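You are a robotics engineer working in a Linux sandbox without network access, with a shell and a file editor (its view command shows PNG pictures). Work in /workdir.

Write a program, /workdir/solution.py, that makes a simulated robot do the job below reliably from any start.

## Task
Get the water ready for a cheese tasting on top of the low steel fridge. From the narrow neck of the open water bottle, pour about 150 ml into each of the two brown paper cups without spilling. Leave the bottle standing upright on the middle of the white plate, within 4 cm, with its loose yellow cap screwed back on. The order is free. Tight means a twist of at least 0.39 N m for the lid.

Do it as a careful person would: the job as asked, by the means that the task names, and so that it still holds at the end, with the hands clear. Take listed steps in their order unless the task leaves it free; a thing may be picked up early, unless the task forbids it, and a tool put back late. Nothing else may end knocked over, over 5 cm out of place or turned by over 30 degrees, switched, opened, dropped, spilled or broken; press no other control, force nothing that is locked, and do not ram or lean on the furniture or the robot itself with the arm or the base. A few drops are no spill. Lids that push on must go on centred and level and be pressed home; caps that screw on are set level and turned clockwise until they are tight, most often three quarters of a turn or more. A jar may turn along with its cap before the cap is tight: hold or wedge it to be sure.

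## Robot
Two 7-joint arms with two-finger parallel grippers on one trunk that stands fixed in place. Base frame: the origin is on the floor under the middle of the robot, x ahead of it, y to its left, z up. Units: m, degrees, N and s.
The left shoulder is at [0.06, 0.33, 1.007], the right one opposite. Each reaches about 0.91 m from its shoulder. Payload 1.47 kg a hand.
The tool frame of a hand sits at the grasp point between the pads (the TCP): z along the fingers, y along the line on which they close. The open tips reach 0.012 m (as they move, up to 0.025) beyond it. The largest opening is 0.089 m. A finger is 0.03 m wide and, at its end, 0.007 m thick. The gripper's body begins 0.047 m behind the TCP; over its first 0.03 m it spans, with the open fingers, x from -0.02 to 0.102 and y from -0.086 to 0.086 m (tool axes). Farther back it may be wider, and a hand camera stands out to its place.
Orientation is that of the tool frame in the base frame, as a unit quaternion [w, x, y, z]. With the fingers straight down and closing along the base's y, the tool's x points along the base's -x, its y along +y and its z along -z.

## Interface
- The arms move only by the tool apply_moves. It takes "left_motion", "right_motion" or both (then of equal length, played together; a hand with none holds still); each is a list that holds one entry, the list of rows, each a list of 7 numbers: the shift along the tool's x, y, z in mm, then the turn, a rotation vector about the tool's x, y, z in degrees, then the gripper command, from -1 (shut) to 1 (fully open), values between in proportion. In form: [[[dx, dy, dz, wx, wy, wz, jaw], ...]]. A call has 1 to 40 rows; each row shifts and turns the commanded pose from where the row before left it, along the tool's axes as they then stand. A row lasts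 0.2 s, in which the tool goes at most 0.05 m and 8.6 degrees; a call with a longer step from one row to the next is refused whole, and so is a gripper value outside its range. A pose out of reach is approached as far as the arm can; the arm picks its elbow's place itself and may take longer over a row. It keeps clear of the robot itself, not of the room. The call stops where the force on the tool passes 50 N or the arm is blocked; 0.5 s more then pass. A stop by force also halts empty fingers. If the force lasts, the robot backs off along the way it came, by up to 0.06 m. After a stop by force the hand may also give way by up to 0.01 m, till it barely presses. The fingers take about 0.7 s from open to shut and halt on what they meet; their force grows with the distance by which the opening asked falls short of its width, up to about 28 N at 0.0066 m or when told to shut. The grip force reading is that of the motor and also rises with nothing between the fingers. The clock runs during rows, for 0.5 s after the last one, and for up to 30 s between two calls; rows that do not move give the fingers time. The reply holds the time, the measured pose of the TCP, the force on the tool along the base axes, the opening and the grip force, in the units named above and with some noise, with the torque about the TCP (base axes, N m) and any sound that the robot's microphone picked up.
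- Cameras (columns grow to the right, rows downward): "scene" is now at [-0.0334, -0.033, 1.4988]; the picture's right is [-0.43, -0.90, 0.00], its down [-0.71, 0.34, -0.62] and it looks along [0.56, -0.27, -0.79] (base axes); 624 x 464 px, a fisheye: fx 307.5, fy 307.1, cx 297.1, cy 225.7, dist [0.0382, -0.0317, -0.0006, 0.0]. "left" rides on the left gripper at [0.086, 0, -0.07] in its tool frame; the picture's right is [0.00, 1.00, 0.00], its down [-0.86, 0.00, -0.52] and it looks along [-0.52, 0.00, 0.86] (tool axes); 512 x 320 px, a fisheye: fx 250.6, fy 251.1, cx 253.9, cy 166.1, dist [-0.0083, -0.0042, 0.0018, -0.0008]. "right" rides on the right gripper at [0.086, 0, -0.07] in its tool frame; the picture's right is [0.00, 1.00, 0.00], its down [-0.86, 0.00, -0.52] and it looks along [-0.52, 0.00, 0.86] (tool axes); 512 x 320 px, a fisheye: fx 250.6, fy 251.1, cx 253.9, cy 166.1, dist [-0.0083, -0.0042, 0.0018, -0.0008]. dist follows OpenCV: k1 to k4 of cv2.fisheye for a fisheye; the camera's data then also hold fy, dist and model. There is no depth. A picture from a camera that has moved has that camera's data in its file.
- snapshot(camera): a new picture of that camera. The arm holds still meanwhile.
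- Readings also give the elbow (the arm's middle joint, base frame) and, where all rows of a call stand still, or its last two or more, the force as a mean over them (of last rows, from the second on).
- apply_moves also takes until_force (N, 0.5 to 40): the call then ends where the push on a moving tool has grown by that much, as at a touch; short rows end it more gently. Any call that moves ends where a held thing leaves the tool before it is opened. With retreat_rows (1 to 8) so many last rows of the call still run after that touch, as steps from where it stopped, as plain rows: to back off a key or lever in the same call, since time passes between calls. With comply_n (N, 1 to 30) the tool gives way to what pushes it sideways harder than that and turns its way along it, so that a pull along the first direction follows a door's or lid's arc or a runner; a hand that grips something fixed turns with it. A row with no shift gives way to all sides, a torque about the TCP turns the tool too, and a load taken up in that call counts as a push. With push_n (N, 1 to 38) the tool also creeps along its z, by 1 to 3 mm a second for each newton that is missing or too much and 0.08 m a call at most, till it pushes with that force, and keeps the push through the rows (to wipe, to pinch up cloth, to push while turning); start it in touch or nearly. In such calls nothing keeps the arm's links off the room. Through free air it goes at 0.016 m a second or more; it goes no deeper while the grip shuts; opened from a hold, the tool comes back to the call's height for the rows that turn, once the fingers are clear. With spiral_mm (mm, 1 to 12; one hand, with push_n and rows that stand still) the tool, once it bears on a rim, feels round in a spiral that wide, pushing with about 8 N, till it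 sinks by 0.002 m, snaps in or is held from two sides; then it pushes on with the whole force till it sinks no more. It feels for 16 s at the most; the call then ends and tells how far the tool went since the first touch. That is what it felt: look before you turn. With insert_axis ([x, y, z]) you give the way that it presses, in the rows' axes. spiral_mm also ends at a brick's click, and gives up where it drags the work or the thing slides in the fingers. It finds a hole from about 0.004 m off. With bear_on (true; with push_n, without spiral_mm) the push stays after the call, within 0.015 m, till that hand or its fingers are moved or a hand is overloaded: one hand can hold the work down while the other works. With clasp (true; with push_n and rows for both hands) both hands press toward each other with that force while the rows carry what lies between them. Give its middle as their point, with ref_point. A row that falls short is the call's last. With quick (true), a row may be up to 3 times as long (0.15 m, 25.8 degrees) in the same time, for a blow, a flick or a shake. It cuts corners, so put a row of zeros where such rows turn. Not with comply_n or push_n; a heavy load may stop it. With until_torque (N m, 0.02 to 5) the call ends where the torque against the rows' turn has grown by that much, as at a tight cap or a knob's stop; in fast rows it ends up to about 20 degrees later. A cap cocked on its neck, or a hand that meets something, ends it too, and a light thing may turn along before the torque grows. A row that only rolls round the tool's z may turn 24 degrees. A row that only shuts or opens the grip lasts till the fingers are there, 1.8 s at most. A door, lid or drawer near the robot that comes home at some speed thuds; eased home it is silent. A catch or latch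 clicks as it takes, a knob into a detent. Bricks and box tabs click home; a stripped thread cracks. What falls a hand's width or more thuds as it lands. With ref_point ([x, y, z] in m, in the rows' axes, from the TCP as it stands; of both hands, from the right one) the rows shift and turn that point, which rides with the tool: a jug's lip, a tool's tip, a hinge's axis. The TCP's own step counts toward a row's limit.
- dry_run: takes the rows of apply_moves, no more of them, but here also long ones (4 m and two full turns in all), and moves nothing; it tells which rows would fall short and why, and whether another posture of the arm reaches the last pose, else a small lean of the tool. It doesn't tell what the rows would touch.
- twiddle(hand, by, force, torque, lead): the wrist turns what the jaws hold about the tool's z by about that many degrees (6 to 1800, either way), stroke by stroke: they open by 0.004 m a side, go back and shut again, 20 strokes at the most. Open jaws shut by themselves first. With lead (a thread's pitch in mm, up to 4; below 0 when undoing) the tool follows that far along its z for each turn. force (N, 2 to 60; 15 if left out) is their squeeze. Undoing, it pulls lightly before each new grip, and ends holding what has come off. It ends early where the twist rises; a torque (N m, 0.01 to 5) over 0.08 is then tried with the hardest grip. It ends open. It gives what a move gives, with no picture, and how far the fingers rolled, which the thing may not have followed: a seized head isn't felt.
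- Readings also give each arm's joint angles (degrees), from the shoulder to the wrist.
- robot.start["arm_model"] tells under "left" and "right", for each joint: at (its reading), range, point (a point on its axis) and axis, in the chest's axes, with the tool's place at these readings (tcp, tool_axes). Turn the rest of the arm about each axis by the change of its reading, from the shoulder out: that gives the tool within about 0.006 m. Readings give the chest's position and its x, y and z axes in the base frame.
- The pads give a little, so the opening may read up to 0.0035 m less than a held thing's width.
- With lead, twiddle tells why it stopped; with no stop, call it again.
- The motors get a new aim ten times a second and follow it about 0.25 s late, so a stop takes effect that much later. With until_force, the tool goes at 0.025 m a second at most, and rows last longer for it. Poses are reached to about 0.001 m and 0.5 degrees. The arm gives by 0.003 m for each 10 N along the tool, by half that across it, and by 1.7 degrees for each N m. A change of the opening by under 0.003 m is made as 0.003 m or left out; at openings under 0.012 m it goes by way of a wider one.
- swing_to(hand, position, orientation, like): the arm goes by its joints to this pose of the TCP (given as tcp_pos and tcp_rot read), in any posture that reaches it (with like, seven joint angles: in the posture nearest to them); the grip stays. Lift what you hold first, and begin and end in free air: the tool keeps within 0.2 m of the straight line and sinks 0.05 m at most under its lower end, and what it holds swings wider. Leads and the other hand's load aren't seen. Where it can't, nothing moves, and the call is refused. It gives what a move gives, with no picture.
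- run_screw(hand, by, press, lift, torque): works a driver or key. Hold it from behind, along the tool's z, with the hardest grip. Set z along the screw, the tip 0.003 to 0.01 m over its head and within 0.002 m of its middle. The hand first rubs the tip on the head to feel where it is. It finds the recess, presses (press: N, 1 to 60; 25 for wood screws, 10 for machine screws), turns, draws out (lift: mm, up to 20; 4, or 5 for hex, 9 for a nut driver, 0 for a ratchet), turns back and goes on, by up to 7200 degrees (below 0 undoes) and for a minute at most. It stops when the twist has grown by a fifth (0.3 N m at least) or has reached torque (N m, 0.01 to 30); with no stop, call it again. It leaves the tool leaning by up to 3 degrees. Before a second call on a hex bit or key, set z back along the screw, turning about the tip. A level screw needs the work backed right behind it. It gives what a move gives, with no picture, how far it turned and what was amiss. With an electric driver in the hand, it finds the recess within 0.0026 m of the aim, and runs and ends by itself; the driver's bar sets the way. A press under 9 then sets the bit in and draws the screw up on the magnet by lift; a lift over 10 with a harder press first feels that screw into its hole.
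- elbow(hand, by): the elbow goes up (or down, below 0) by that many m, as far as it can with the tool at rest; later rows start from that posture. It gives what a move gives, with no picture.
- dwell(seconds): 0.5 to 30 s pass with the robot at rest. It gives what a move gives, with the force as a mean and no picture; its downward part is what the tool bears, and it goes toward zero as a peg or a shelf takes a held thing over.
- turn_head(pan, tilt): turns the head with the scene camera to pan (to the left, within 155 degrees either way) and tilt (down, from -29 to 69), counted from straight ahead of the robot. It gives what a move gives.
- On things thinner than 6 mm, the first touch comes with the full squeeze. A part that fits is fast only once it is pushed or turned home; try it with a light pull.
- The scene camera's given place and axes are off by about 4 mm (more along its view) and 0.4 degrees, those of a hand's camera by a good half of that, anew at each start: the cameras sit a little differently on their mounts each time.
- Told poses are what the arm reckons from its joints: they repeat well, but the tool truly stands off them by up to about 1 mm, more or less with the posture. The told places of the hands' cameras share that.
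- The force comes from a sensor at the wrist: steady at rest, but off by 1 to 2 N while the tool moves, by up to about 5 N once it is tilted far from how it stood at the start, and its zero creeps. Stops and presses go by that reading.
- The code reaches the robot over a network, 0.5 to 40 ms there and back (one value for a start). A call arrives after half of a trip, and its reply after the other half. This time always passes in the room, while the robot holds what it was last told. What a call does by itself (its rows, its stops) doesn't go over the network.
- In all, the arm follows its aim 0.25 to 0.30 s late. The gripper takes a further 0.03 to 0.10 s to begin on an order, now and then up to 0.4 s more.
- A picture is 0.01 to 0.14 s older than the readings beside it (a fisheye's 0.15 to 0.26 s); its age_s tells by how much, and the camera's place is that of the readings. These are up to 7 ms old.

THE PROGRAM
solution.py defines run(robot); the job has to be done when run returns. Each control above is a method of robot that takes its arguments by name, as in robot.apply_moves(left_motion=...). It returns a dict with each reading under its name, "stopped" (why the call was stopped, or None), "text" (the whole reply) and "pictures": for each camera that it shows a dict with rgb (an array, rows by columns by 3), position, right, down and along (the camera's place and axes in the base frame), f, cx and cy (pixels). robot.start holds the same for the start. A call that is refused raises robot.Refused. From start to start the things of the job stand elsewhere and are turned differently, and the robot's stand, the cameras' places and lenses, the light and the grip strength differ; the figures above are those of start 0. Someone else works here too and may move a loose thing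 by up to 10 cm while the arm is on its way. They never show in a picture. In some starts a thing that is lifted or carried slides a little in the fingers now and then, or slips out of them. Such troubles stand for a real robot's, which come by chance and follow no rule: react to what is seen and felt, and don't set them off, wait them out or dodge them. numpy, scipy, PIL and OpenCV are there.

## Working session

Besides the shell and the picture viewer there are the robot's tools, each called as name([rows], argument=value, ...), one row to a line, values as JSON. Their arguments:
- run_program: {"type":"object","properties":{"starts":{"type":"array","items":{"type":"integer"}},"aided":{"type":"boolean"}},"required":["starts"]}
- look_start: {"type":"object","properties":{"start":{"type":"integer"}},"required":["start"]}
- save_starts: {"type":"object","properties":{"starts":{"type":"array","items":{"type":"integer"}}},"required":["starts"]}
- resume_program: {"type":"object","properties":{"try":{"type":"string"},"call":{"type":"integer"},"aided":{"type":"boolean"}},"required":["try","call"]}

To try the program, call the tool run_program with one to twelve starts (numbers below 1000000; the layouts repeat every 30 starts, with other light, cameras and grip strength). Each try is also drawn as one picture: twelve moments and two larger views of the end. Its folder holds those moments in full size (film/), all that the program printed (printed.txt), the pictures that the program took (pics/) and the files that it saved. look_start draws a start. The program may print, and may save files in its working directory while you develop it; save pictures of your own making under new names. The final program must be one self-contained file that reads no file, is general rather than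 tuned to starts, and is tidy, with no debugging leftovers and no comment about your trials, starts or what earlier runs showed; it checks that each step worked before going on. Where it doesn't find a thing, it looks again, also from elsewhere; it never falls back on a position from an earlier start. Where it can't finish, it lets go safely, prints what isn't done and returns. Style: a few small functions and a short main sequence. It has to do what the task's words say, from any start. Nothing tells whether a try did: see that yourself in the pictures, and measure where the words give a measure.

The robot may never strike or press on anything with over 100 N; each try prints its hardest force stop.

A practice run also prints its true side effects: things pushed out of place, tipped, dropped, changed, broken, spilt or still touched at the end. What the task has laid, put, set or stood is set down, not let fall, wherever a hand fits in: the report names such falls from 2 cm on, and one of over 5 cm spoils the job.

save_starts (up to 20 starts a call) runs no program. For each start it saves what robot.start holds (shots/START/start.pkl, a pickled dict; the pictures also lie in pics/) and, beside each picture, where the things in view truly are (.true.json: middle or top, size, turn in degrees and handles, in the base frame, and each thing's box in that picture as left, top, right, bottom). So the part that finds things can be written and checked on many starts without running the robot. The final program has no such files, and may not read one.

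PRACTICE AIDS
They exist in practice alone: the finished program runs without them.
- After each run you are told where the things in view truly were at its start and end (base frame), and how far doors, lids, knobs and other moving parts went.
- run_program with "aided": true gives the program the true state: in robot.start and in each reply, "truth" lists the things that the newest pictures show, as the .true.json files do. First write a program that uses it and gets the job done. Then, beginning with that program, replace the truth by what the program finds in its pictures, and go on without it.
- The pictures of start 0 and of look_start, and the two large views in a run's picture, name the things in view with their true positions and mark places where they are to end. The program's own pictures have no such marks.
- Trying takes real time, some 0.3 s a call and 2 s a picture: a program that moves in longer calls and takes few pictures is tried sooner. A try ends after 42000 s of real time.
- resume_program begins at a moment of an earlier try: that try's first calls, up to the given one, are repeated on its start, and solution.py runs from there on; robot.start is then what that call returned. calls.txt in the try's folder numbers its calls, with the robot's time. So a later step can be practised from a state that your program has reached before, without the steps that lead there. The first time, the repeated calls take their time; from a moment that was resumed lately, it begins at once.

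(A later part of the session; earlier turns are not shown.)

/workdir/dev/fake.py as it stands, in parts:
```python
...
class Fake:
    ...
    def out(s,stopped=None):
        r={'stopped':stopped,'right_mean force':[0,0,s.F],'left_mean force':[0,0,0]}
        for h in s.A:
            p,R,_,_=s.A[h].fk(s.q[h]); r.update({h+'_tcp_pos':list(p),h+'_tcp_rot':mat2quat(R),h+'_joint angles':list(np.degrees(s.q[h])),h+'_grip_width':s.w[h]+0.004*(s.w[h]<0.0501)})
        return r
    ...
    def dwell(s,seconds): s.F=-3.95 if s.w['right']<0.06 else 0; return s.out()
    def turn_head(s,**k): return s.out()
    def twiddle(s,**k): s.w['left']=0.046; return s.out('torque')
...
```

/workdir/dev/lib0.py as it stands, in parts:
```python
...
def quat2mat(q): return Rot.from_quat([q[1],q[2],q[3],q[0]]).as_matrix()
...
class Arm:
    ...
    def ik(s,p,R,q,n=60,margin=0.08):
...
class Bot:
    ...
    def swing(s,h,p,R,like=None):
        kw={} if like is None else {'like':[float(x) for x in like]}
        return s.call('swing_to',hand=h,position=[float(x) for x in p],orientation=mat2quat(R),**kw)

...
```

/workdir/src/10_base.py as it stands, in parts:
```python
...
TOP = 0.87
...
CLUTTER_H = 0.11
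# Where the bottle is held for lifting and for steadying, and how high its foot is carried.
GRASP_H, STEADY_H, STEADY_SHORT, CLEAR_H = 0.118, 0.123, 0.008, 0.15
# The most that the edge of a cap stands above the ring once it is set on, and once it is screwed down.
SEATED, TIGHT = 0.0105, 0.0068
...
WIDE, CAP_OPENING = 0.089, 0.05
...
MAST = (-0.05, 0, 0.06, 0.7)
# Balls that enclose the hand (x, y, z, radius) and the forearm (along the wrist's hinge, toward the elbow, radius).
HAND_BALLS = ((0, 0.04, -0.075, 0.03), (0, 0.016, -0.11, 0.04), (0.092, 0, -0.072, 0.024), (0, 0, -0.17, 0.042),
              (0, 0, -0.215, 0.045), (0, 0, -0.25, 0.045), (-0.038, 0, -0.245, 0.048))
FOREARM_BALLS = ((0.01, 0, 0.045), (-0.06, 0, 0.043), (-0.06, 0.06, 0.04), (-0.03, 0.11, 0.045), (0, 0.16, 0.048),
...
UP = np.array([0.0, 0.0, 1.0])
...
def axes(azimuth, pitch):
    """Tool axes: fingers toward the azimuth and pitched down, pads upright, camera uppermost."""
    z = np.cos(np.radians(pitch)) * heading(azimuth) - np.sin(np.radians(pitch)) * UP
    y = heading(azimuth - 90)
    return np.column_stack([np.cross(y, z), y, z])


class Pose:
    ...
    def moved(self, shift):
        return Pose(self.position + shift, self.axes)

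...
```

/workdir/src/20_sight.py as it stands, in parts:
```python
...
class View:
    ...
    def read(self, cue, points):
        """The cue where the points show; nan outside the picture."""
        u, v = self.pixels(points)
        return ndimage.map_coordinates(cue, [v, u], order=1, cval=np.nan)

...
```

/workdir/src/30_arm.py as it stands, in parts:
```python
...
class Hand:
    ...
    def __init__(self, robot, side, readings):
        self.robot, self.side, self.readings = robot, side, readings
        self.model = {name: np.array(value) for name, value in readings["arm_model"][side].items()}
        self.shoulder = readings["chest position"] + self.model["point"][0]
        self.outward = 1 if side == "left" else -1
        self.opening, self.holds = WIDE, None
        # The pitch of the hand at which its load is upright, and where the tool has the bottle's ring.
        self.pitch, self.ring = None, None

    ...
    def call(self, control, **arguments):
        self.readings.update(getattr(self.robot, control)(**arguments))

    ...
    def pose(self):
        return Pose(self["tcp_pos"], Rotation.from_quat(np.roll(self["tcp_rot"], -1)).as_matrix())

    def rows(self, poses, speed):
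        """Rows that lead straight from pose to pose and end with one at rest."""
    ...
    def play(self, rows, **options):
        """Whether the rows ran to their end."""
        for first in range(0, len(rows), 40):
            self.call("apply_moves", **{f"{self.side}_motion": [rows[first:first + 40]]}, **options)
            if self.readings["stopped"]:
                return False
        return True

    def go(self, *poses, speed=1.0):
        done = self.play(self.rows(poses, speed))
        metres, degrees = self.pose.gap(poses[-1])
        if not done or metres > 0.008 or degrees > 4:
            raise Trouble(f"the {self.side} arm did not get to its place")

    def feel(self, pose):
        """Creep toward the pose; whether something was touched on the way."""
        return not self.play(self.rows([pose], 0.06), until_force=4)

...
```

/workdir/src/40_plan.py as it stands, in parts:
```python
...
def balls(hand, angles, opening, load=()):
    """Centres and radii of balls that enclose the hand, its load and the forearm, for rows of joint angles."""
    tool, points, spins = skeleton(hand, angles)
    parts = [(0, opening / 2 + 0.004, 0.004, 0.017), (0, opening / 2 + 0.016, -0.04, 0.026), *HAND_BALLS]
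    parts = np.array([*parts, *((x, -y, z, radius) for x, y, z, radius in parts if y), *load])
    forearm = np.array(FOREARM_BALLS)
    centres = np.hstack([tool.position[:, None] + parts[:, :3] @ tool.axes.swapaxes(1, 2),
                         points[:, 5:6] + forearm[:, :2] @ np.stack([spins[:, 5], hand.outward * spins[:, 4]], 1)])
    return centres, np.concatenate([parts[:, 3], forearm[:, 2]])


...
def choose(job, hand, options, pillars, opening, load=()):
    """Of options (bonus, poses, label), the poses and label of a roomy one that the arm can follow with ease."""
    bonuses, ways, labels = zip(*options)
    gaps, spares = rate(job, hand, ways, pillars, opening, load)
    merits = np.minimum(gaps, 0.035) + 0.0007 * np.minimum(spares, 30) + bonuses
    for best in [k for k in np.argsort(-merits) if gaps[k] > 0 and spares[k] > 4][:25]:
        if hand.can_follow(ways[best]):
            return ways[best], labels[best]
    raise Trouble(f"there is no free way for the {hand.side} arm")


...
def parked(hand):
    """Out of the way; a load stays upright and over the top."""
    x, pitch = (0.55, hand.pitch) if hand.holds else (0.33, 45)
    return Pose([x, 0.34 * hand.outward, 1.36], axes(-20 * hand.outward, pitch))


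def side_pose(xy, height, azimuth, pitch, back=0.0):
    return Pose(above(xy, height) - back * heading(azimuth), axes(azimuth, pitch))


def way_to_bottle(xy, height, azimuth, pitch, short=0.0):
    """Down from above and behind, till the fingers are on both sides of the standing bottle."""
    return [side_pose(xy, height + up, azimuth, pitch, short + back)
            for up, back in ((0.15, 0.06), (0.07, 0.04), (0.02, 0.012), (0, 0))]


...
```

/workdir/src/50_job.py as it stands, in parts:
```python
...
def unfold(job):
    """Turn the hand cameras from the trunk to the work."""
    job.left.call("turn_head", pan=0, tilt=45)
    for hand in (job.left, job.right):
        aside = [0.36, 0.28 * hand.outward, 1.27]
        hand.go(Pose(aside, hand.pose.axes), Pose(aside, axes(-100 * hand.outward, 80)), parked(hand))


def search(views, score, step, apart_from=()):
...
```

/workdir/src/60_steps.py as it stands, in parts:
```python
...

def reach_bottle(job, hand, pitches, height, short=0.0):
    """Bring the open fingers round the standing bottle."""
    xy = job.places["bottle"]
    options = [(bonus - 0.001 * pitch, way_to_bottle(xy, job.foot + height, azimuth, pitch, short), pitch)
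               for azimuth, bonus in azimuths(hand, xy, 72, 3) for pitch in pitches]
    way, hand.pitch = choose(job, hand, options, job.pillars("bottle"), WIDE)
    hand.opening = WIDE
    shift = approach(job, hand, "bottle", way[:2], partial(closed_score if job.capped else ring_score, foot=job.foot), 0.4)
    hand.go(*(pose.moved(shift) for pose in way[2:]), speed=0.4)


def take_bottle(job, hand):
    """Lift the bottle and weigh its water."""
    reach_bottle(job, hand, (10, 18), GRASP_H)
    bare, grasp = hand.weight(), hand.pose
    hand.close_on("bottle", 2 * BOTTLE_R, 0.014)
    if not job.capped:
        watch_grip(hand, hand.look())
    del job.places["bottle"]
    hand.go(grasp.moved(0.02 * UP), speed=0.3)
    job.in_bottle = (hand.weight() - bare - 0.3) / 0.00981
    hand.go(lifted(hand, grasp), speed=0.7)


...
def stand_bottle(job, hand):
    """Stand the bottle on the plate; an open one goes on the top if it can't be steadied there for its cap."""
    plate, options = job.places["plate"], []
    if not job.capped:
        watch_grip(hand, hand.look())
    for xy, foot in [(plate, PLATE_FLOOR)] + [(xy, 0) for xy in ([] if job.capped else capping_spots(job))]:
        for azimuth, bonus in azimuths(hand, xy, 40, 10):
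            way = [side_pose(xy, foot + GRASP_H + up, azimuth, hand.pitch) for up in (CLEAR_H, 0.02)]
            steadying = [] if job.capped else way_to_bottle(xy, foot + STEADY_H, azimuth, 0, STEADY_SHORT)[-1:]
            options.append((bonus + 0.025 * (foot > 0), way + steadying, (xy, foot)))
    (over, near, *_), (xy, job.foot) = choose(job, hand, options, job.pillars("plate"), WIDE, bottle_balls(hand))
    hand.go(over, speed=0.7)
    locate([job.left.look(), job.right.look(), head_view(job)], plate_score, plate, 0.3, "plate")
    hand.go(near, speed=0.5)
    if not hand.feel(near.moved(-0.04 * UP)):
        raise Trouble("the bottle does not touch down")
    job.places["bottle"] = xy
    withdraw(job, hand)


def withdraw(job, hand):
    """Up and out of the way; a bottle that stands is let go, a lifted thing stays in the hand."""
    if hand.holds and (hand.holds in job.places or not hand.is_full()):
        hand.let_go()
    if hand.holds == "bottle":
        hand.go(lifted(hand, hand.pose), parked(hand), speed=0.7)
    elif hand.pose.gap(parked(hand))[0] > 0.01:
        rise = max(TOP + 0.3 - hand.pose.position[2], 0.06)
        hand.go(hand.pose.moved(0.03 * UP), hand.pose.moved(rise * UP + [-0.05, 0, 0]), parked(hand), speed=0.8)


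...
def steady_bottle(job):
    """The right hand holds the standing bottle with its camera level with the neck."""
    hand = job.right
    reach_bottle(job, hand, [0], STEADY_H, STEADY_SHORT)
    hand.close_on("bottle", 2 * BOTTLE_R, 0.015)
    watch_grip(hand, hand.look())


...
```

View /workdir/view/a.png

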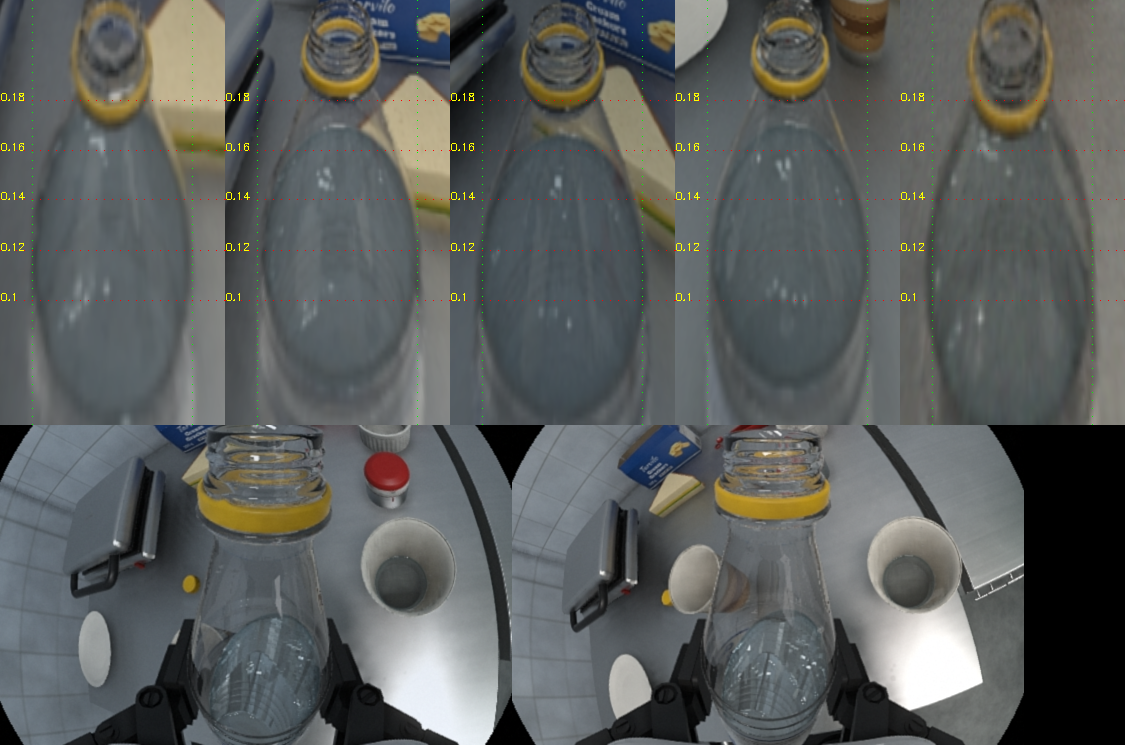

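```bash
cd /workdir && python3 - <<'E'
def rep(f,a,b):
    s=open('src/'+f).read(); assert a in s,(f,a); open('src/'+f,'w').write(s.replace(a,b))
rep('10_base.py','''# Balls that enclose the hand (x, y, z, radius) and the forearm (along the wrist's hinge, toward the elbow, radius).
HAND_BALLS = ((0, 0.04, -0.075, 0.03), (0, 0.016, -0.11, 0.04), (0.092, 0, -0.072, 0.024), (0, 0, -0.17, 0.042),
''','''# Balls that fill a finger (outward from its pad, z, radius), the hand (x, y, z, radius)
# and the forearm (along the wrist's hinge, toward the elbow, radius).
FINGER_BALLS = ((0.001, 0.003, 0.015), (0.004, -0.02, 0.016), (0.01, -0.042, 0.018), (0.022, -0.068, 0.02))
HAND_BALLS = ((0, 0.025, -0.07, 0.024), (0, 0.016, -0.11, 0.036), (0.092, 0, -0.072, 0.024), (0, 0, -0.17, 0.042),
''')
rep('40_plan.py',"parts = [(0, opening / 2 + 0.004, 0.004, 0.017), (0, opening / 2 + 0.016, -0.04, 0.026), *HAND_BALLS]","parts = [*((0, opening / 2 + y, z, radius) for y, z, radius in FINGER_BALLS), *HAND_BALLS]")
rep('40_plan.py',"merits = np.minimum(gaps, 0.035) + 0.0007 * np.minimum(spares, 30) + bonuses","merits = np.minimum(gaps, 0.03) + 0.001 * np.minimum(spares, 24) + bonuses")
rep('40_plan.py',"spares[k] > 4]","spares[k] > 6]")
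rep('40_plan.py','''def way_to_bottle(xy, height, azimuth, pitch, short=0.0):
    """Down from above and behind, till the fingers are on both sides of the standing bottle."""
    return [side_pose(xy, height + up, azimuth, pitch, short + back)
            for up, back in ((0.15, 0.06), (0.07, 0.04), (0.02, 0.012), (0, 0))]
''','''def way_to_bottle(xy, foot, azimuth, pitch, aloof):
    """Down from above and behind to a grip on the standing bottle that lies aloof higher and farther back."""
    return [side_pose(xy, foot + GRASP_H + aloof + up, azimuth, pitch, aloof + back)
            for up, back in ((0.15, 0.06), (0.07, 0.04), (0.02, 0.012), (0, 0))]
''')
rep('10_base.py','''# Where the bottle is held for lifting and for steadying, and how high its foot is carried.
GRASP_H, STEADY_H, STEADY_SHORT, CLEAR_H = 0.118, 0.123, 0.008, 0.15
''','''# Where the bottle is held, and how high its foot is carried.
GRASP_H, CLEAR_H = 0.118, 0.15
# Grips on the bottle as pitch and offset: the steeper ones pass over a cup, the level one leaves the neck free.
LIFTING_GRIPS, STEADYING_GRIP = ((10, 0), (17, 0.003), (24, 0.007)), (0, 0.006)
''')
rep('60_steps.py','def reach_bottle(job, hand, pitches, height, short=0.0):','def reach_bottle(job, hand, grips):')
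rep('60_steps.py','''    options = [(bonus - 0.001 * pitch, way_to_bottle(xy, job.foot + height, azimuth, pitch, short), pitch)
               for azimuth, bonus in azimuths(hand, xy, 72, 3) for pitch in pitches]''','''    options = [(bonus - 0.0007 * pitch, way_to_bottle(xy, job.foot, azimuth, pitch, aloof), pitch)
               for azimuth, bonus in azimuths(hand, xy, 72, 3) for pitch, aloof in grips]''')
rep('60_steps.py','reach_bottle(job, hand, (10, 18), GRASP_H)','reach_bottle(job, hand, LIFTING_GRIPS)')
rep('60_steps.py','reach_bottle(job, hand, [0], STEADY_H, STEADY_SHORT)','reach_bottle(job, hand, [STEADYING_GRIP])')
rep('60_steps.py','way_to_bottle(xy, foot + STEADY_H, azimuth, 0, STEADY_SHORT)[-1:]','way_to_bottle(xy, foot, azimuth, *STEADYING_GRIP)[-1:]')
rep('60_steps.py','''        rise = max(TOP + 0.3 - hand.pose.position[2], 0.06)
        hand.go(hand.pose.moved(0.03 * UP), hand.pose.moved(rise * UP + [-0.05, 0, 0]), parked(hand), speed=0.8)
''','''        rise = max(TOP + 0.32 - hand.pose.position[2], 0.05)
        hand.play(hand.rows([hand.pose.moved(0.03 * UP), hand.pose.moved(rise * UP + [-0.05, 0, 0])], 0.8))
        hand.swing(parked(hand), hand.home)
''')
rep('30_arm.py','''    def feel(self''','''    def swing(self, pose, joint_angles):
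        """Go to the pose in a posture like that, or else as the posture comes."""
        try:
            self.call("swing_to", hand=self.side, position=pose.position.tolist(), like=joint_angles,
                      orientation=np.roll(Rotation.from_matrix(pose.axes).as_quat(), 1).tolist())
        except self.robot.Refused:
            self.go(pose)

    def feel(self''')
rep('30_arm.py','''        self.opening, self.holds = WIDE, None
''','''        self.opening, self.holds, self.home = WIDE, None, None
''')
rep('50_job.py','''axes(-100 * hand.outward, 80)), parked(hand))
''','''axes(-100 * hand.outward, 80)), parked(hand))
        hand.home = hand["joint angles"]
''')
rep('../dev/fake.py','''    def turn_head''','''    def swing_to(s,hand,position,orientation,like):
        q,ok=s.A[hand].ik(np.array(position),quat2mat(orientation),np.radians(like)); OUT.append('sw%d'%np.abs(np.degrees(q-s.q[hand])).max()) if hand=='right' else 0; s.q[hand]=q; s.t+=3; return s.out()
    def turn_head''')
E
(python3 dev/fake.py 0 > /tmp/f0.txt & python3 dev/fake.py 1 > /tmp/f1.txt; wait); cat /tmp/f0.txt; echo; grep '!\|FAIL\|afresh' /tmp/f1.txt
```

```text
0 reach17:33/44 pour[ -6 -35]:26/22 pour[ 19 -35]:72/22 standplate:49/40 sw107 cap62:29/51 reach0:50/28 seat:26/43 sw135 Done. 175s 0.3
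1 reach10:49/32 pour[ -3 -35]:89/22 pour[ 31 -35]:66/26 standplate:29/37 sw105 cap62:13/65 reach0:28/36 seat:28/41 sw119 Done. 176s 0.4
2 reach24:21/44 pour[32 35]:33/33 ['plan', 'pour'] FAIL gap -1.000 spare 0 69s 0.4
3 reach17:29/27 pour[  9 -35]:46/26 pour[50 35]:22/22 stand[0.48 0.16]:26/32 sw159 cap42:45/52 reach0:65/24 seat:31/60 sw131 reach10:72/24 standplate:124/21 Done. 209s 0.4
4 reach24:31/32 pour[36 35]:32/27 pour[24 35]:54/29 standplate:32/34 sw78 cap52:33/65 reach0:37/39 seat:21/58 sw130 Done. 175s 0.3
5 reach10:43/24 pour[41 35]:128/25 pour[39 35]:37/26 stand[ 0.49 -0.02]:30/24 sw107 cap52:42/65 reach0:92/17 seat:32/59 sw129 reach10:83/23 standplate:107/30 Done. 209s 0.3
6 reach24:31/32 pour[34 35]:86/26 pour[22 35]:47/27 stand[0.47 0.13]:16/28 sw80 cap52:34/63 reach0:0/13! seat:32/52 sw117 reach10:70/25 standplate:105/24 Done. 207s 0.3
7 reach17:32/25 pour[ 52 -35]:106/35 pour[ 28 -35]:54/33 stand[0.43 0.16]:30/22 sw70 cap52:38/64 reach0:38/24 seat:29/39 sw100 reach10:68/24 standplate:95/18 Done. 210s 0.7
8 reach24:22/29 pour[36 35]:38/39 pour[ 26 -65]:31/41 standplate:37/37 sw124 cap52:32/50 reach0:41/33 seat:27/58 sw129 Done. 178s 0.4
9 reach10:84/33 pour[-19 -65]:45/28 pour[  2 -50]:67/28 standplate:25/30 sw90 cap52:69/65 reach0:47/28 seat:31/59 sw93 Done. 180s 0.4
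10 reach10:31/25 pour[  2 -35]:37/25 pour[  7 -35]:30/27 standplate:31/32 sw129 cap52:29/66 reach0:31/31 seat:11/52! sw136 Done. 172s 0.3
11 reach24:17/50 pour[14 35]:26/25 pour[ 28 -35]:28/21 standplate:44/40 sw79 cap52:60/65 reach0:73/33 seat:22/52 sw136 Done. 177s 0.3
12 reach24:18/25 pour[49 35]:125/24 pour[-3 35]:81/25 standplate:30/25 sw115 cap52:68/40 reach0:18/33 seat:28/59 sw121 Done. 179s 0.3
13 reach10:29/44 pour[ 19 -35]:81/51 pour[ 17 -35]:33/46 standplate:32/38 sw132 cap52:30/58 reach0:40/40 seat:21/60 sw128 Done. 172s 0.4
14 reach10:48/38 pour[  8 -35]:92/25 pour[25 35]:24/23 stand[0.47 0.04]:26/28 sw117 cap52:35/67 reach0:68/23 seat:32/60 sw127 reach10:65/25 standplate:125/30 Done. 210s 0.3
15 reach24:37/46 pour[27 35]:91/23 pour[ 32 -65]:30/24 stand[0.52 0.01]:48/26 sw78 cap52:22/65 reach0:38/21 seat:31/59 sw125 reach10:92/25 standplate:116/24 Done. 210s 0.4
16 reach10:26/24 pour[  1 -35]:44/16 pour[ 18 -35]:56/17 standplate:19/34 sw137 cap52:35/64 reach0:47/28 seat:32/59 sw118 Done. 175s 0.3
17 reach24:17/28 pour[ 24 -35]:76/24 pour[ 20 -50]:27/25 stand[0.43 0.25]:36/28 sw103 cap62:29/66 reach0:32/27 seat:29/42 sw127 reach10:76/24 standplate:90/26 Done. 210s 0.5
18 reach24:29/26 pour[ 14 -35]:78/24 pour[ 13 -35]:29/24 stand[0.47 0.13]:34/27 sw76 cap52:38/57 reach0:49/22 seat:31/60 sw129 reach10:68/25 standplate:141/19 Done. 208s 0.4
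19 reach10:35/31 pour[ -4 -35]:91/18 pour[ 22 -35]:65/20 standplate:12/43 sw101 cap52:29/63 reach0:47/26 seat:28/59 sw118 Done. 176s 0.3
20 reach10:53/15 pour[  5 -35]:35/25 pour[ 33 -35]:39/26 standplate:24/42 sw125 cap75:9/25! Starting afresh: the left arm did not get to its place. ['plan', 'cap'] FAIL gap -1.000 spare -23 135s 0.4
21 reach10:31/27 pour[ 31 -35]:32/27 pour[ 40 -35]:58/29 standplate:47/31 sw74 cap52:40/65 reach0:65/32 seat:21/55 sw137 Done. 176s 0.3
22 reach24:12/30 pour[42 35]:79/31 pour[16 35]:74/23 standplate:47/25 sw79 cap52:38/62 reach0:53/30 seat:26/59 sw137 Done. 177s 0.3
23 reach17:60/31 pour[40 35]:57/22 pour[ 36 -50]:26/24 standplate:35/32 sw91 cap42:28/55 reach0:47/27 seat:29/59 sw92 Done. 179s 0.5
24 reach10:51/35 pour[30 35]:87/33 pour[-1 35]:72/27 standplate:12/25! sw99 cap52:35/62 reach0:47/24 seat:32/59 sw114 Done. 181s 0.4
25 reach10:85/25 pour[ 22 -35]:132/19 pour[ 16 -50]:51/21 standplate:44/37 sw124 cap52:30/65 reach0:56/34 seat:22/56 sw136 Done. 173s 0.3
26 reach10:38/22 pour[  4 -35]:120/16 pour[-5 65]:26/15 standplate:15/26 sw99 cap52:80/39 reach0:16/34 seat:28/58 sw120 Done. 181s 0.3
27 reach10:82/24 pour[19 35]:73/35 pour[51 65]:59/7! stand[ 0.49 -0.05]:29/23 sw120 cap52:101/65 reach0:40/25 seat:28/60 sw85 reach10:91/28 standplate:118/26 Done. 211s 0.3
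28 reach24:33/24 pour[ 6 35]:87/25 pour[ 19 -35]:28/21 stand[0.43 0.04]:61/24 sw77 cap52:49/67 reach0:69/16 seat:31/56 sw133 reach10:69/25 standplate:117/25 Done. 208s 0.3
29 reach10:23/45 pour[  7 -35]:60/18 pour[  0 -50]:49/22 standplate:22/25 sw140 cap52:82/65 reach0:47/24 seat:30/59 sw98 Done. 180s 0.4

2 reach24:21/44 pour[ 16 -65]:15/8! pour[ 32 -35]:61/36 stand[0.53 0.25]:41/38 sw81 cap52:30/50 reach0:78/26 seat:21/55 sw143 reach10:82/25 standplate:144/25 Done. 207s 0.4
6 reach24:31/32 pour[22 35]:40/45 pour[34 35]:71/25 stand[0.59 0.13]:22/27 sw96 cap62:2/42! reach0:11/23! seat:14/41 sw141 reach10:58/26 standplate:114/24 Done. 204s 0.3
10 reach10:31/25 pour[  7 -35]:33/36 pour[12 35]:49/18 standplate:12/20 sw108 cap52:29/66 reach0:31/31 seat:11/52! sw136 Done. 176s 0.3
18 reach24:29/26 pour[ 43 -65]:33/27 pour[ 14 -35]:80/22 standplate:11/25! sw88 cap52:46/65 reach0:47/30 seat:30/59 sw109 Done. 178s 0.4
20 reach10:53/15 pour[53 65]:35/23 pour[  5 -35]:37/26 standplate:24/28 sw127 cap75:9/25! Starting afresh: the left arm did not get to its place. ['plan', 'cap'] FAIL gap -1.000 spare -23 139s 0.4
29 reach10:23/45 pour[  0 -35]:60/17 pour[  7 -35]:37/17 standplate:9/20! sw142 cap52:82/65 reach0:47/24 seat:30/59 sw98 Done. 179s 0.4
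```

```bash
cd /workdir && ls -la . src dev runs && cat src/10_base.py src/20_sight.py
```

```text
.:
total 80
drwxr-xr-x 10 agent agent  4096 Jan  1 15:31 .
drwxr-xr-x 22 root  root   4096 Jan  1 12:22 ..
drwxr-xr-x  2 agent agent  4096 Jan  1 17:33 __pycache__
drwxr-xr-x  2 agent agent  4096 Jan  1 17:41 dev
drwxr-xr-x  2 agent agent  4096 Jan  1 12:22 pics
drwxr-xr-x 38 agent agent  4096 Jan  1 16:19 runs
drwxr-xr-x 32 agent agent  4096 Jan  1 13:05 shots
-rw-r--r--  1 agent agent 39070 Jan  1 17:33 solution.py
drwxr-xr-x  2 agent agent  4096 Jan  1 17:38 src
drwxr-xr-x  3 agent agent  4096 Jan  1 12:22 start0
drwxr-xr-x  2 agent agent  4096 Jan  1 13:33 view

dev:
total 440
drwxr-xr-x  2 agent agent   4096 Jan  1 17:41 .
drwxr-xr-x 10 agent agent   4096 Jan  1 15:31 ..
-rwxr-xr-x  1 agent agent    204 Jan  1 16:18 build.sh
-rw-r--r--  1 agent agent   1837 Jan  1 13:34 cam.py
-rw-r--r--  1 agent agent    754 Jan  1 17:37 caps.py
-rw-r--r--  1 agent agent    939 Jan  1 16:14 data.py
-rw-r--r--  1 agent agent   1176 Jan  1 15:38 dbg.py
-rw-r--r--  1 agent agent   2178 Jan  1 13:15 e1.py
-rw-r--r--  1 agent agent   2099 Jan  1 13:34 e2.py
-rw-r--r--  1 agent agent   2452 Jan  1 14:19 e3.py
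-rw-r--r--  1 agent agent   2560 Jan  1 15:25 e4.py
-rw-r--r--  1 agent agent    754 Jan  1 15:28 e5.py
-rw-r--r--  1 agent agent   2075 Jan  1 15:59 e6.py
-rw-r--r--  1 agent agent    783 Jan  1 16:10 e7.py
-rw-r--r--  1 agent agent    581 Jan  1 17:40 f2.py
-rw-r--r--  1 agent agent   1463 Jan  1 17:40 f3.py
-rw-r--r--  1 agent agent   3818 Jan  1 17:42 fake.py
-rw-r--r--  1 agent agent   1791 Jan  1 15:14 fitlev.py
-rw-r--r--  1 agent agent   1631 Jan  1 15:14 fitlev2.py
-rw-r--r--  1 agent agent 117654 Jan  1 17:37 layouts.pkl
-rw-r--r--  1 agent agent   5731 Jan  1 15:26 lib0.py
-rwxr-xr-x  1 agent agent    133 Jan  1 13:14 mk.sh
-rw-r--r--  1 agent agent 160121 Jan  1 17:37 scenes.pkl
-rw-r--r--  1 agent agent    551 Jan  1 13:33 sheet.py
-rw-r--r--  1 agent agent    731 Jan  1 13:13 t1.py
-rw-r--r--  1 agent agent   1166 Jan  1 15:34 tb.py
-rw-r--r--  1 agent agent    715 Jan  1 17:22 tc.py
-rw-r--r--  1 agent agent   1431 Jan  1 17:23 tc2.py
-rw-r--r--  1 agent agent   1644 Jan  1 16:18 tclose.py
-rw-r--r--  1 agent agent   1329 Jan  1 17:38 tik.py
-rw-r--r--  1 agent agent   1760 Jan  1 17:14 tlinks.py
-rw-r--r--  1 agent agent    884 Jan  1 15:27 top.py
-rw-r--r--  1 agent agent   1154 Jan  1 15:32 tp.py
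-rw-r--r--  1 agent agent   1857 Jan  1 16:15 tplan.py
-rw-r--r--  1 agent agent   1311 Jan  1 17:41 tprof.py
-rw-r--r--  1 agent agent   1822 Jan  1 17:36 tq.py
-rw-r--r--  1 agent agent   3259 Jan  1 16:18 trace.py
-rw-r--r--  1 agent agent   1480 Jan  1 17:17 tw.py
-rw-r--r--  1 agent agent   1360 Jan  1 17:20 tw2.py
-rw-r--r--  1 agent agent   1736 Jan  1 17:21 tw3.py
-rw-r--r--  1 agent agent   1317 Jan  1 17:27 tw4.py
-rw-r--r--  1 agent agent   1939 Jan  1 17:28 tw5.py

runs:
total 152
drwxr-xr-x 38 agent agent 4096 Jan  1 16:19 .
drwxr-xr-x 10 agent agent 4096 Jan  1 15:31 ..
drwxr-xr-x  4 agent agent 4096 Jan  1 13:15 003_start1
drwxr-xr-x  4 agent agent 4096 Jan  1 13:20 004_start1
drwxr-xr-x  4 agent agent 4096 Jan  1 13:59 005_start1
drwxr-xr-x  4 agent agent 4096 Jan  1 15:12 006_start1
drwxr-xr-x  4 agent agent 4096 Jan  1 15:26 007_start4
drwxr-xr-x  4 agent agent 4096 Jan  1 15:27 008_start4
drwxr-xr-x  4 agent agent 4096 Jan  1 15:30 009_start30
drwxr-xr-x  4 agent agent 4096 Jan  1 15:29 009_start31
drwxr-xr-x  4 agent agent 4096 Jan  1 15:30 009_start32
drwxr-xr-x  4 agent agent 4096 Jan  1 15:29 009_start35
drwxr-xr-x  4 agent agent 4096 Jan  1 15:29 009_start37
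drwxr-xr-x  4 agent agent 4096 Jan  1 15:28 009_start41
drwxr-xr-x  4 agent agent 4096 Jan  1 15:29 009_start42
drwxr-xr-x  4 agent agent 4096 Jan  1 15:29 009_start43
drwxr-xr-x  4 agent agent 4096 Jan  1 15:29 009_start50
drwxr-xr-x  4 agent agent 4096 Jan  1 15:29 009_start51
drwxr-xr-x  4 agent agent 4096 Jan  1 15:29 009_start57
drwxr-xr-x  4 agent agent 4096 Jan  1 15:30 009_start59
drwxr-xr-x  4 agent agent 4096 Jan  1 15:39 010_start4
drwxr-xr-x  4 agent agent 4096 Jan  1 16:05 011_start4
drwxr-xr-x  4 agent agent 4096 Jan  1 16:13 012_start0
drwxr-xr-x  4 agent agent 4096 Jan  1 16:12 012_start1
drwxr-xr-x  4 agent agent 4096 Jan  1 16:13 012_start13
drwxr-xr-x  4 agent agent 4096 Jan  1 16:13 012_start15
drwxr-xr-x  4 agent agent 4096 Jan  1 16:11 012_start2
drwxr-xr-x  4 agent agent 4096 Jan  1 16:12 012_start20
drwxr-xr-x  4 agent agent 4096 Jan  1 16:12 012_start21
drwxr-xr-x  4 agent agent 4096 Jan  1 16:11 012_start23
drwxr-xr-x  4 agent agent 4096 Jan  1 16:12 012_start29
drwxr-xr-x  4 agent agent 4096 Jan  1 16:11 012_start3
drwxr-xr-x  4 agent agent 4096 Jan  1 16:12 012_start7
drwxr-xr-x  4 agent agent 4096 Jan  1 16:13 012_start8
drwxr-xr-x  4 agent agent 4096 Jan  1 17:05 013_start0
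drwxr-xr-x  4 agent agent 4096 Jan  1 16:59 013_start23
drwxr-xr-x  4 agent agent 4096 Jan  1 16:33 013_start4
drwxr-xr-x  4 agent agent 4096 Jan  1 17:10 013_start7

src:
total 60
drwxr-xr-x  2 agent agent  4096 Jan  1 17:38 .
drwxr-xr-x 10 agent agent  4096 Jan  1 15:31 ..
-rw-r--r--  1 agent agent  4167 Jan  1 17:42 10_base.py
-rw-r--r--  1 agent agent  8618 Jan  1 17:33 20_sight.py
-rw-r--r--  1 agent agent  3823 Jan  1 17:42 30_arm.py
-rw-r--r--  1 agent agent  7070 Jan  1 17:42 40_plan.py
-rw-r--r--  1 agent agent  5743 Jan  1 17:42 50_job.py
-rw-r--r--  1 agent agent 10438 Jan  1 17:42 60_steps.py
"""Pour two cups of water, screw the cap on the bottle and stand the bottle on the plate."""
from functools import partial

import cv2
import numpy as np
from scipy import ndimage
from scipy.spatial import cKDTree
from scipy.spatial.transform import Rotation

# Sizes in metres; heights count from the foot of the thing.
TOP = 0.87
BOTTLE_H, BOTTLE_R, MOUTH_R = 0.213, 0.032, 0.0125
RING_H, RING_R = 0.198, 0.0154
CUP_H, CUP_R = 0.112, 0.0442
CAP_H, CAP_R = 0.013, 0.016
PLATE_H, PLATE_R, PLATE_FLOOR = 0.02, 0.099, 0.009
CLUTTER_H = 0.11
# Where the bottle is held, and how high its foot is carried.
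GRASP_H, CLEAR_H = 0.118, 0.15
# Grips on the bottle as pitch and offset: the steeper ones pass over a cup, the level one leaves the neck free.
LIFTING_GRIPS, STEADYING_GRIP = ((10, 0), (17, 0.003), (24, 0.007)), (0, 0.006)
# The most that the edge of a cap stands above the ring once it is set on, and once it is screwed down.
SEATED, TIGHT = 0.0105, 0.0068

# The robot: openings, points in the tool frame, and the head's mast as x, y, radius and height.
WIDE, CAP_OPENING = 0.089, 0.05
CAMERA, FINGER_CORNER = (0.086, 0, -0.07), (-0.015, 0, 0.0245)
MAST = (-0.05, 0, 0.06, 0.7)
# Balls that fill a finger (outward from its pad, z, radius), the hand (x, y, z, radius)
# and the forearm (along the wrist's hinge, toward the elbow, radius).
FINGER_BALLS = ((0.001, 0.003, 0.015), (0.004, -0.02, 0.016), (0.01, -0.042, 0.018), (0.022, -0.068, 0.02))
HAND_BALLS = ((0, 0.025, -0.07, 0.024), (0, 0.016, -0.11, 0.036), (0.092, 0, -0.072, 0.024), (0, 0, -0.17, 0.042),
              (0, 0, -0.215, 0.045), (0, 0, -0.25, 0.045), (-0.038, 0, -0.245, 0.048))
FOREARM_BALLS = ((0.01, 0, 0.045), (-0.06, 0, 0.043), (-0.06, 0.06, 0.04), (-0.03, 0.11, 0.045), (0, 0.16, 0.048),
                 (0, 0.22, 0.05), (0, 0.33, 0.065))

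# Pouring, in millilitres: the aim, the flow a second, and how far the tilt runs ahead to keep up that flow.
SERVING, FLOW, HEAD = 150, 10, 45
# What the bottle keeps at a tilt in degrees.
KEPT, TILTS = (-200, 25, 88, 171, 260, 324, 378, 412, 444, 461, 470), (120, 96, 92, 88, 84, 81, 78, 75, 70, 65, 60)

CUPS = ("first cup", "second cup")
UP = np.array([0.0, 0.0, 1.0])


class Trouble(Exception):
    """A step that can't be done."""


# ---------------------------------------------------------------- geometry

def turn(vector):
    return Rotation.from_rotvec(vector).as_matrix()


def turn_between(a, b):
    """The rotation vector that takes the axes a to the axes b."""
    return Rotation.from_matrix(b @ a.swapaxes(-1, -2)).as_rotvec()


def heading(azimuth):
    return np.array([np.cos(np.radians(azimuth)), np.sin(np.radians(azimuth)), 0.0])


def bearing(vector):
    return np.degrees(np.arctan2(vector[1], vector[0]))


def above(xy, height):
    return np.array([xy[0], xy[1], TOP + height])


def axes(azimuth, pitch):
    """Tool axes: fingers toward the azimuth and pitched down, pads upright, camera uppermost."""
    z = np.cos(np.radians(pitch)) * heading(azimuth) - np.sin(np.radians(pitch)) * UP
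    y = heading(azimuth - 90)
    return np.column_stack([np.cross(y, z), y, z])


class Pose:
    """A place with axes in the base frame, or a stack of them."""

    def __init__(self, position, frame):
        self.position, self.axes = np.array(position, float), np.array(frame)

    def moved(self, shift):
        return Pose(self.position + shift, self.axes)

    def local(self, point):
        return (point - self.position) @ self.axes

    def toward(self, other, share):
        return Pose(self.position + share * (other.position - self.position),
                    turn(share * turn_between(self.axes, other.axes)) @ self.axes)

    def gap(self, other):
        """Metres and degrees to the other pose."""
        return (np.linalg.norm(other.position - self.position),
                np.degrees(np.linalg.norm(turn_between(self.axes, other.axes))))


def grid(centre, reach, step):
    """Points of a square grid round a centre, as rows by columns by 2."""
    offsets = np.arange(-reach, reach + step / 2, step)
    return np.stack(np.meshgrid(centre[0] + offsets, centre[1] + offsets, indexing="ij"), -1)

# ---------------------------------------------------------------- sight

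class View:
    """One picture, split into colour cues that can be read at points of the room."""

    def __init__(self, picture):
        self.picture = picture
        self.position = np.array(picture["position"])
        self.axes = np.array([picture[k] for k in ("right", "down", "along")])
        rgb = cv2.GaussianBlur(picture["rgb"].astype(np.float32), (0, 0), 0.7)
        rgb /= np.median(rgb[rgb.min(2) > 25], axis=0)
        red, green, blue = np.moveaxis(rgb + 0.05, 2, 0)
        warm, ruddy = np.log(red / blue), np.log(red / green)
        lit = (red > 0.3) & (ruddy < 0.85)
        self.light = np.log((red + green + blue) / 3)
        self.cool = -warm
        self.brown = np.clip(warm / 0.3 - 0.8, 0, 1) * np.clip(ruddy / 0.1 - 0.7, 0, 1) * lit
        self.yellow = np.clip((green - blue) / (green + 0.2), 0, 1) * (ruddy < 0.55)

    def pixels(self, points):
        x, y, z = np.moveaxis((points - self.position) @ self.axes.T, -1, 0)
        off = np.hypot(x, y) + 1e-9
        angle = np.arctan2(off, z)
        bent = angle * np.polyval([*self.picture["dist"][::-1], 1], np.minimum(angle, 1.2) ** 2) / off
        return (self.picture["cx"] + self.picture["f"] * bent * x,
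                self.picture["cy"] + self.picture["fy"] * bent * y)

    def read(self, cue, points):
        """The cue where the points show; nan outside the picture."""
        u, v = self.pixels(points)
        return ndimage.map_coordinates(cue, [v, u], order=1, cval=np.nan)

    def circle(self, cue, xy, radius, height, angles):
        """The cue along level circles; the angles count from the side that faces the camera."""
        toward = self.position[:2] - xy
        angle = np.arctan2(toward[..., 1:], toward[..., :1]) + np.radians(angles)
        x, y = xy[..., :1] + radius * np.cos(angle), xy[..., 1:] + radius * np.sin(angle)
        return self.read(cue, np.stack(np.broadcast_arrays(x, y, TOP + height), -1))

    def step(self, cue, xy, radius, height, angles, gap):
        """How much higher the cue is just inside the circles than just outside."""
        return self.circle(cue, xy, radius - gap, height, angles) - self.circle(cue, xy, radius + gap, height, angles)


def mean(values):
    return np.nan_to_num(values).mean(-1)


def around(count):
    return np.arange(count) * 360 / count


def sleeve_score(view, xy):
    front = [-50, -25, 0, 25, 50]
    sleeve = sum(mean(view.circle(view.brown, xy, 0.029 + 0.12 * h, h, front)) for h in (0.03, 0.055, 0.08)) / 3
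    return sleeve * (1 - mean(view.circle(view.brown, xy, 0.03, CUP_H, around(6))))


def rim_score(view, xy):
    light, cool = (view.step(cue, xy, CUP_R, CUP_H, around(60), 0.0012) for cue in (view.light, view.cool))
    return mean(np.minimum(np.hypot(light, 2 * cool), 0.2)) / 0.2


def cup_score(view, xy):
    pale = mean(np.clip(view.step(view.light, xy, CUP_R, CUP_H, around(12), 0.006), -0.1, 0.2)) / 0.2
    return sleeve_score(view, xy) + 0.5 * pale


def ring_score(view, xy, foot):
    ring, outside, inside = (-view.circle(view.cool, xy, r, foot + RING_H, around(12)) for r in (0.0145, 0.025, 0.004))
    return mean(np.clip(ring - np.maximum(outside, 0.5 * (inside + outside)), -0.1, 0.25)) / 0.25


def neck_score(view, xy, foot, frame):
    """The thin ring from close by, on a bottle with those axes."""
    centres = np.insert(xy, 2, TOP + foot + RING_H + 0.001, axis=-1)[..., None, :]
    spokes = np.array([heading(angle) for angle in around(36)]) @ frame.T
    inside, ring, outside = (view.read(view.yellow, centres + r * spokes) for r in (0.0115, 0.0147, 0.0178))
    return mean(ring - np.maximum(inside, outside)) / 0.2


def bottle_score(view, xy, foot):
    label, band = (view.circle(view.cool, xy, BOTTLE_R, foot + h, [-50, -25, 0, 25, 50]) for h in (0.098, 0.068))
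    return ring_score(view, xy, foot) + 0.4 * mean(np.clip((band - 2 * np.abs(label)) / 0.4, -0.5, 1))


def cap_score(view, xy, foot=0.0):
    inside, outside = (view.circle(view.yellow, xy, r, foot + CAP_H - 0.004, around(10)) for r in (0.011, 0.025))
    return mean(np.minimum(inside, 0.6) - 1.5 * outside) / 0.6


def outline_score(view, xy, foot=0.0):
    """The cap from close by: its lower edge on the near side, its upper edge on the far side."""
    far = np.cos(np.radians(around(48))) * np.linalg.norm(view.position[:2] - xy, axis=-1, keepdims=True) < CAP_R
    return sum(mean(view.step(view.yellow, xy, 0.0153, foot + 0.012 * far, around(48), gap)) for gap in (0.001, 0.002))


def closed_score(view, xy, foot):
    return cap_score(view, xy, foot + RING_H + 0.005)


def plate_score(view, xy):
    return mean(np.clip(view.step(view.light, xy, PLATE_R, PLATE_H, around(24), 0.007), -0.1, 0.2)) / 0.2


def peak(views, score, points, apart_from=()):
    """The point with the best mean score over the views, and that score."""
    total = sum(score(view, points) for view in views) / len(views)
    for other in apart_from:
        total[np.linalg.norm(points - other, axis=-1) < 2 * CUP_R] = 0
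    best = np.unravel_index(total.argmax(), total.shape)
    return points[best], total[best]


def front_edge(views):
    """How far ahead the fridge top begins: where its steel meets the darker front."""
    x, y = np.meshgrid(np.arange(0.25, 0.6, 0.004), np.arange(-0.25, 0.35, 0.01), indexing="ij")
    points = np.dstack([x, y, np.full(x.shape, TOP)])
    rise = sum(np.nan_to_num(view.read(view.light, points + [0.012, 0, 0]) - view.read(view.light, points - [0.012, 0, 0]))
               for view in views)
    return x[np.median(rise, 1).argmax(), 0]


def clutter_points(views, front, known):
    """Places on the top where most views show something other than steel or the known pillars."""
    xy = grid((front + 0.5, 0.0), 0.48, 0.008)
    points = np.dstack([xy, np.full(xy.shape[:2], TOP)])
    votes = []
    for view in views:
        edges = ndimage.gaussian_gradient_magnitude(view.light, 1.0)
        busy = (edges > 0.05) | (view.light < -0.7) | (np.abs(view.cool) > 0.25)
        vote = view.read(ndimage.binary_closing(busy, iterations=3).astype(float), points)
        for x, y, radius, height in known:
            for share in np.linspace(0, height, 8) / (view.position[2] - TOP):
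                vote[np.linalg.norm(xy + share * (view.position[:2] - xy) - (x, y), axis=2) < radius + 0.016] = np.nan
        votes.append(vote)
    votes = np.array(votes)
    filled = ndimage.binary_opening(np.nansum(votes, 0) >= 0.75 * np.isfinite(votes).sum(0).clip(2))
    return xy[::2, ::2][filled[::2, ::2]]


def band_profile(view, frame, centres, heights):
    """How yellow the near side of the neck is at heights above ring centres, for a bottle with those axes."""
    angles = np.radians(np.arange(-60, 61, 15))
    near = np.array([[(-RING_R * np.cos(a), RING_R * np.sin(a), h) for a in angles] for h in heights])
    return mean(np.minimum(view.read(view.yellow, centres[..., None, None, :] + near @ frame.T), 0.6))


def ring_in_hand(view, frame, guess):
    """The centre of the ring of a bottle with these axes between the fingers, and how well it fits."""
    sides = np.array([[(-0.004, s * r, h) for s in (-1, 1) for h in (-0.001, 0.001)] for r in (0.0141, 0.0159)])

    def score(view, centres):
        width = mean(np.minimum(view.read(view.yellow, centres[..., None, None, :] + sides @ frame.T), 0.6))
        return (band_profile(view, frame, centres, (-0.0035, -0.0015, 0.0015, 0.004)) @ [-0.5, 0.5, 0.5, -0.5]
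                + width @ [0.5, -0.5]) / 0.9

    for reach, step in (((0.022, 0.008, 0.028), 0.0015), ((0.003, 0.0015, 0.0015), 0.0003)):
        offsets = np.stack(np.meshgrid(*(np.arange(-r, r + step / 2, step) for r in reach)), -1)
        guess, quality = peak([view], score, guess + offsets @ frame.T)
    return guess, quality


def cap_lift(view, frame, ring):
    """How high the cap's lower edge is above the centre of the ring."""
    heights = np.arange(0.0038, 0.012, 0.0002)
    return heights[band_profile(view, frame, ring, heights) > 0.3].min(initial=np.inf)


def water_in_cup(view, xy, expected):
    """Millilitres in the cup, from the edge of the water, which is bluer and darker than the paper."""
    levels = np.arange(0.004, 0.1, 0.0005)[:, None]
    radii = 0.0279 + 0.111 * levels
    volumes = np.cumsum(np.pi * radii ** 2 * 0.0005e6)
    edge = view.step(view.cool - 0.5 * view.light, xy, radii, levels, np.arange(50, 311, 4), 0.0012)
    score = mean(np.clip(edge, -0.15, 0.15)) * np.exp(-0.5 * ((volumes - expected) / 100) ** 2)
    return volumes[score.argmax()]
```

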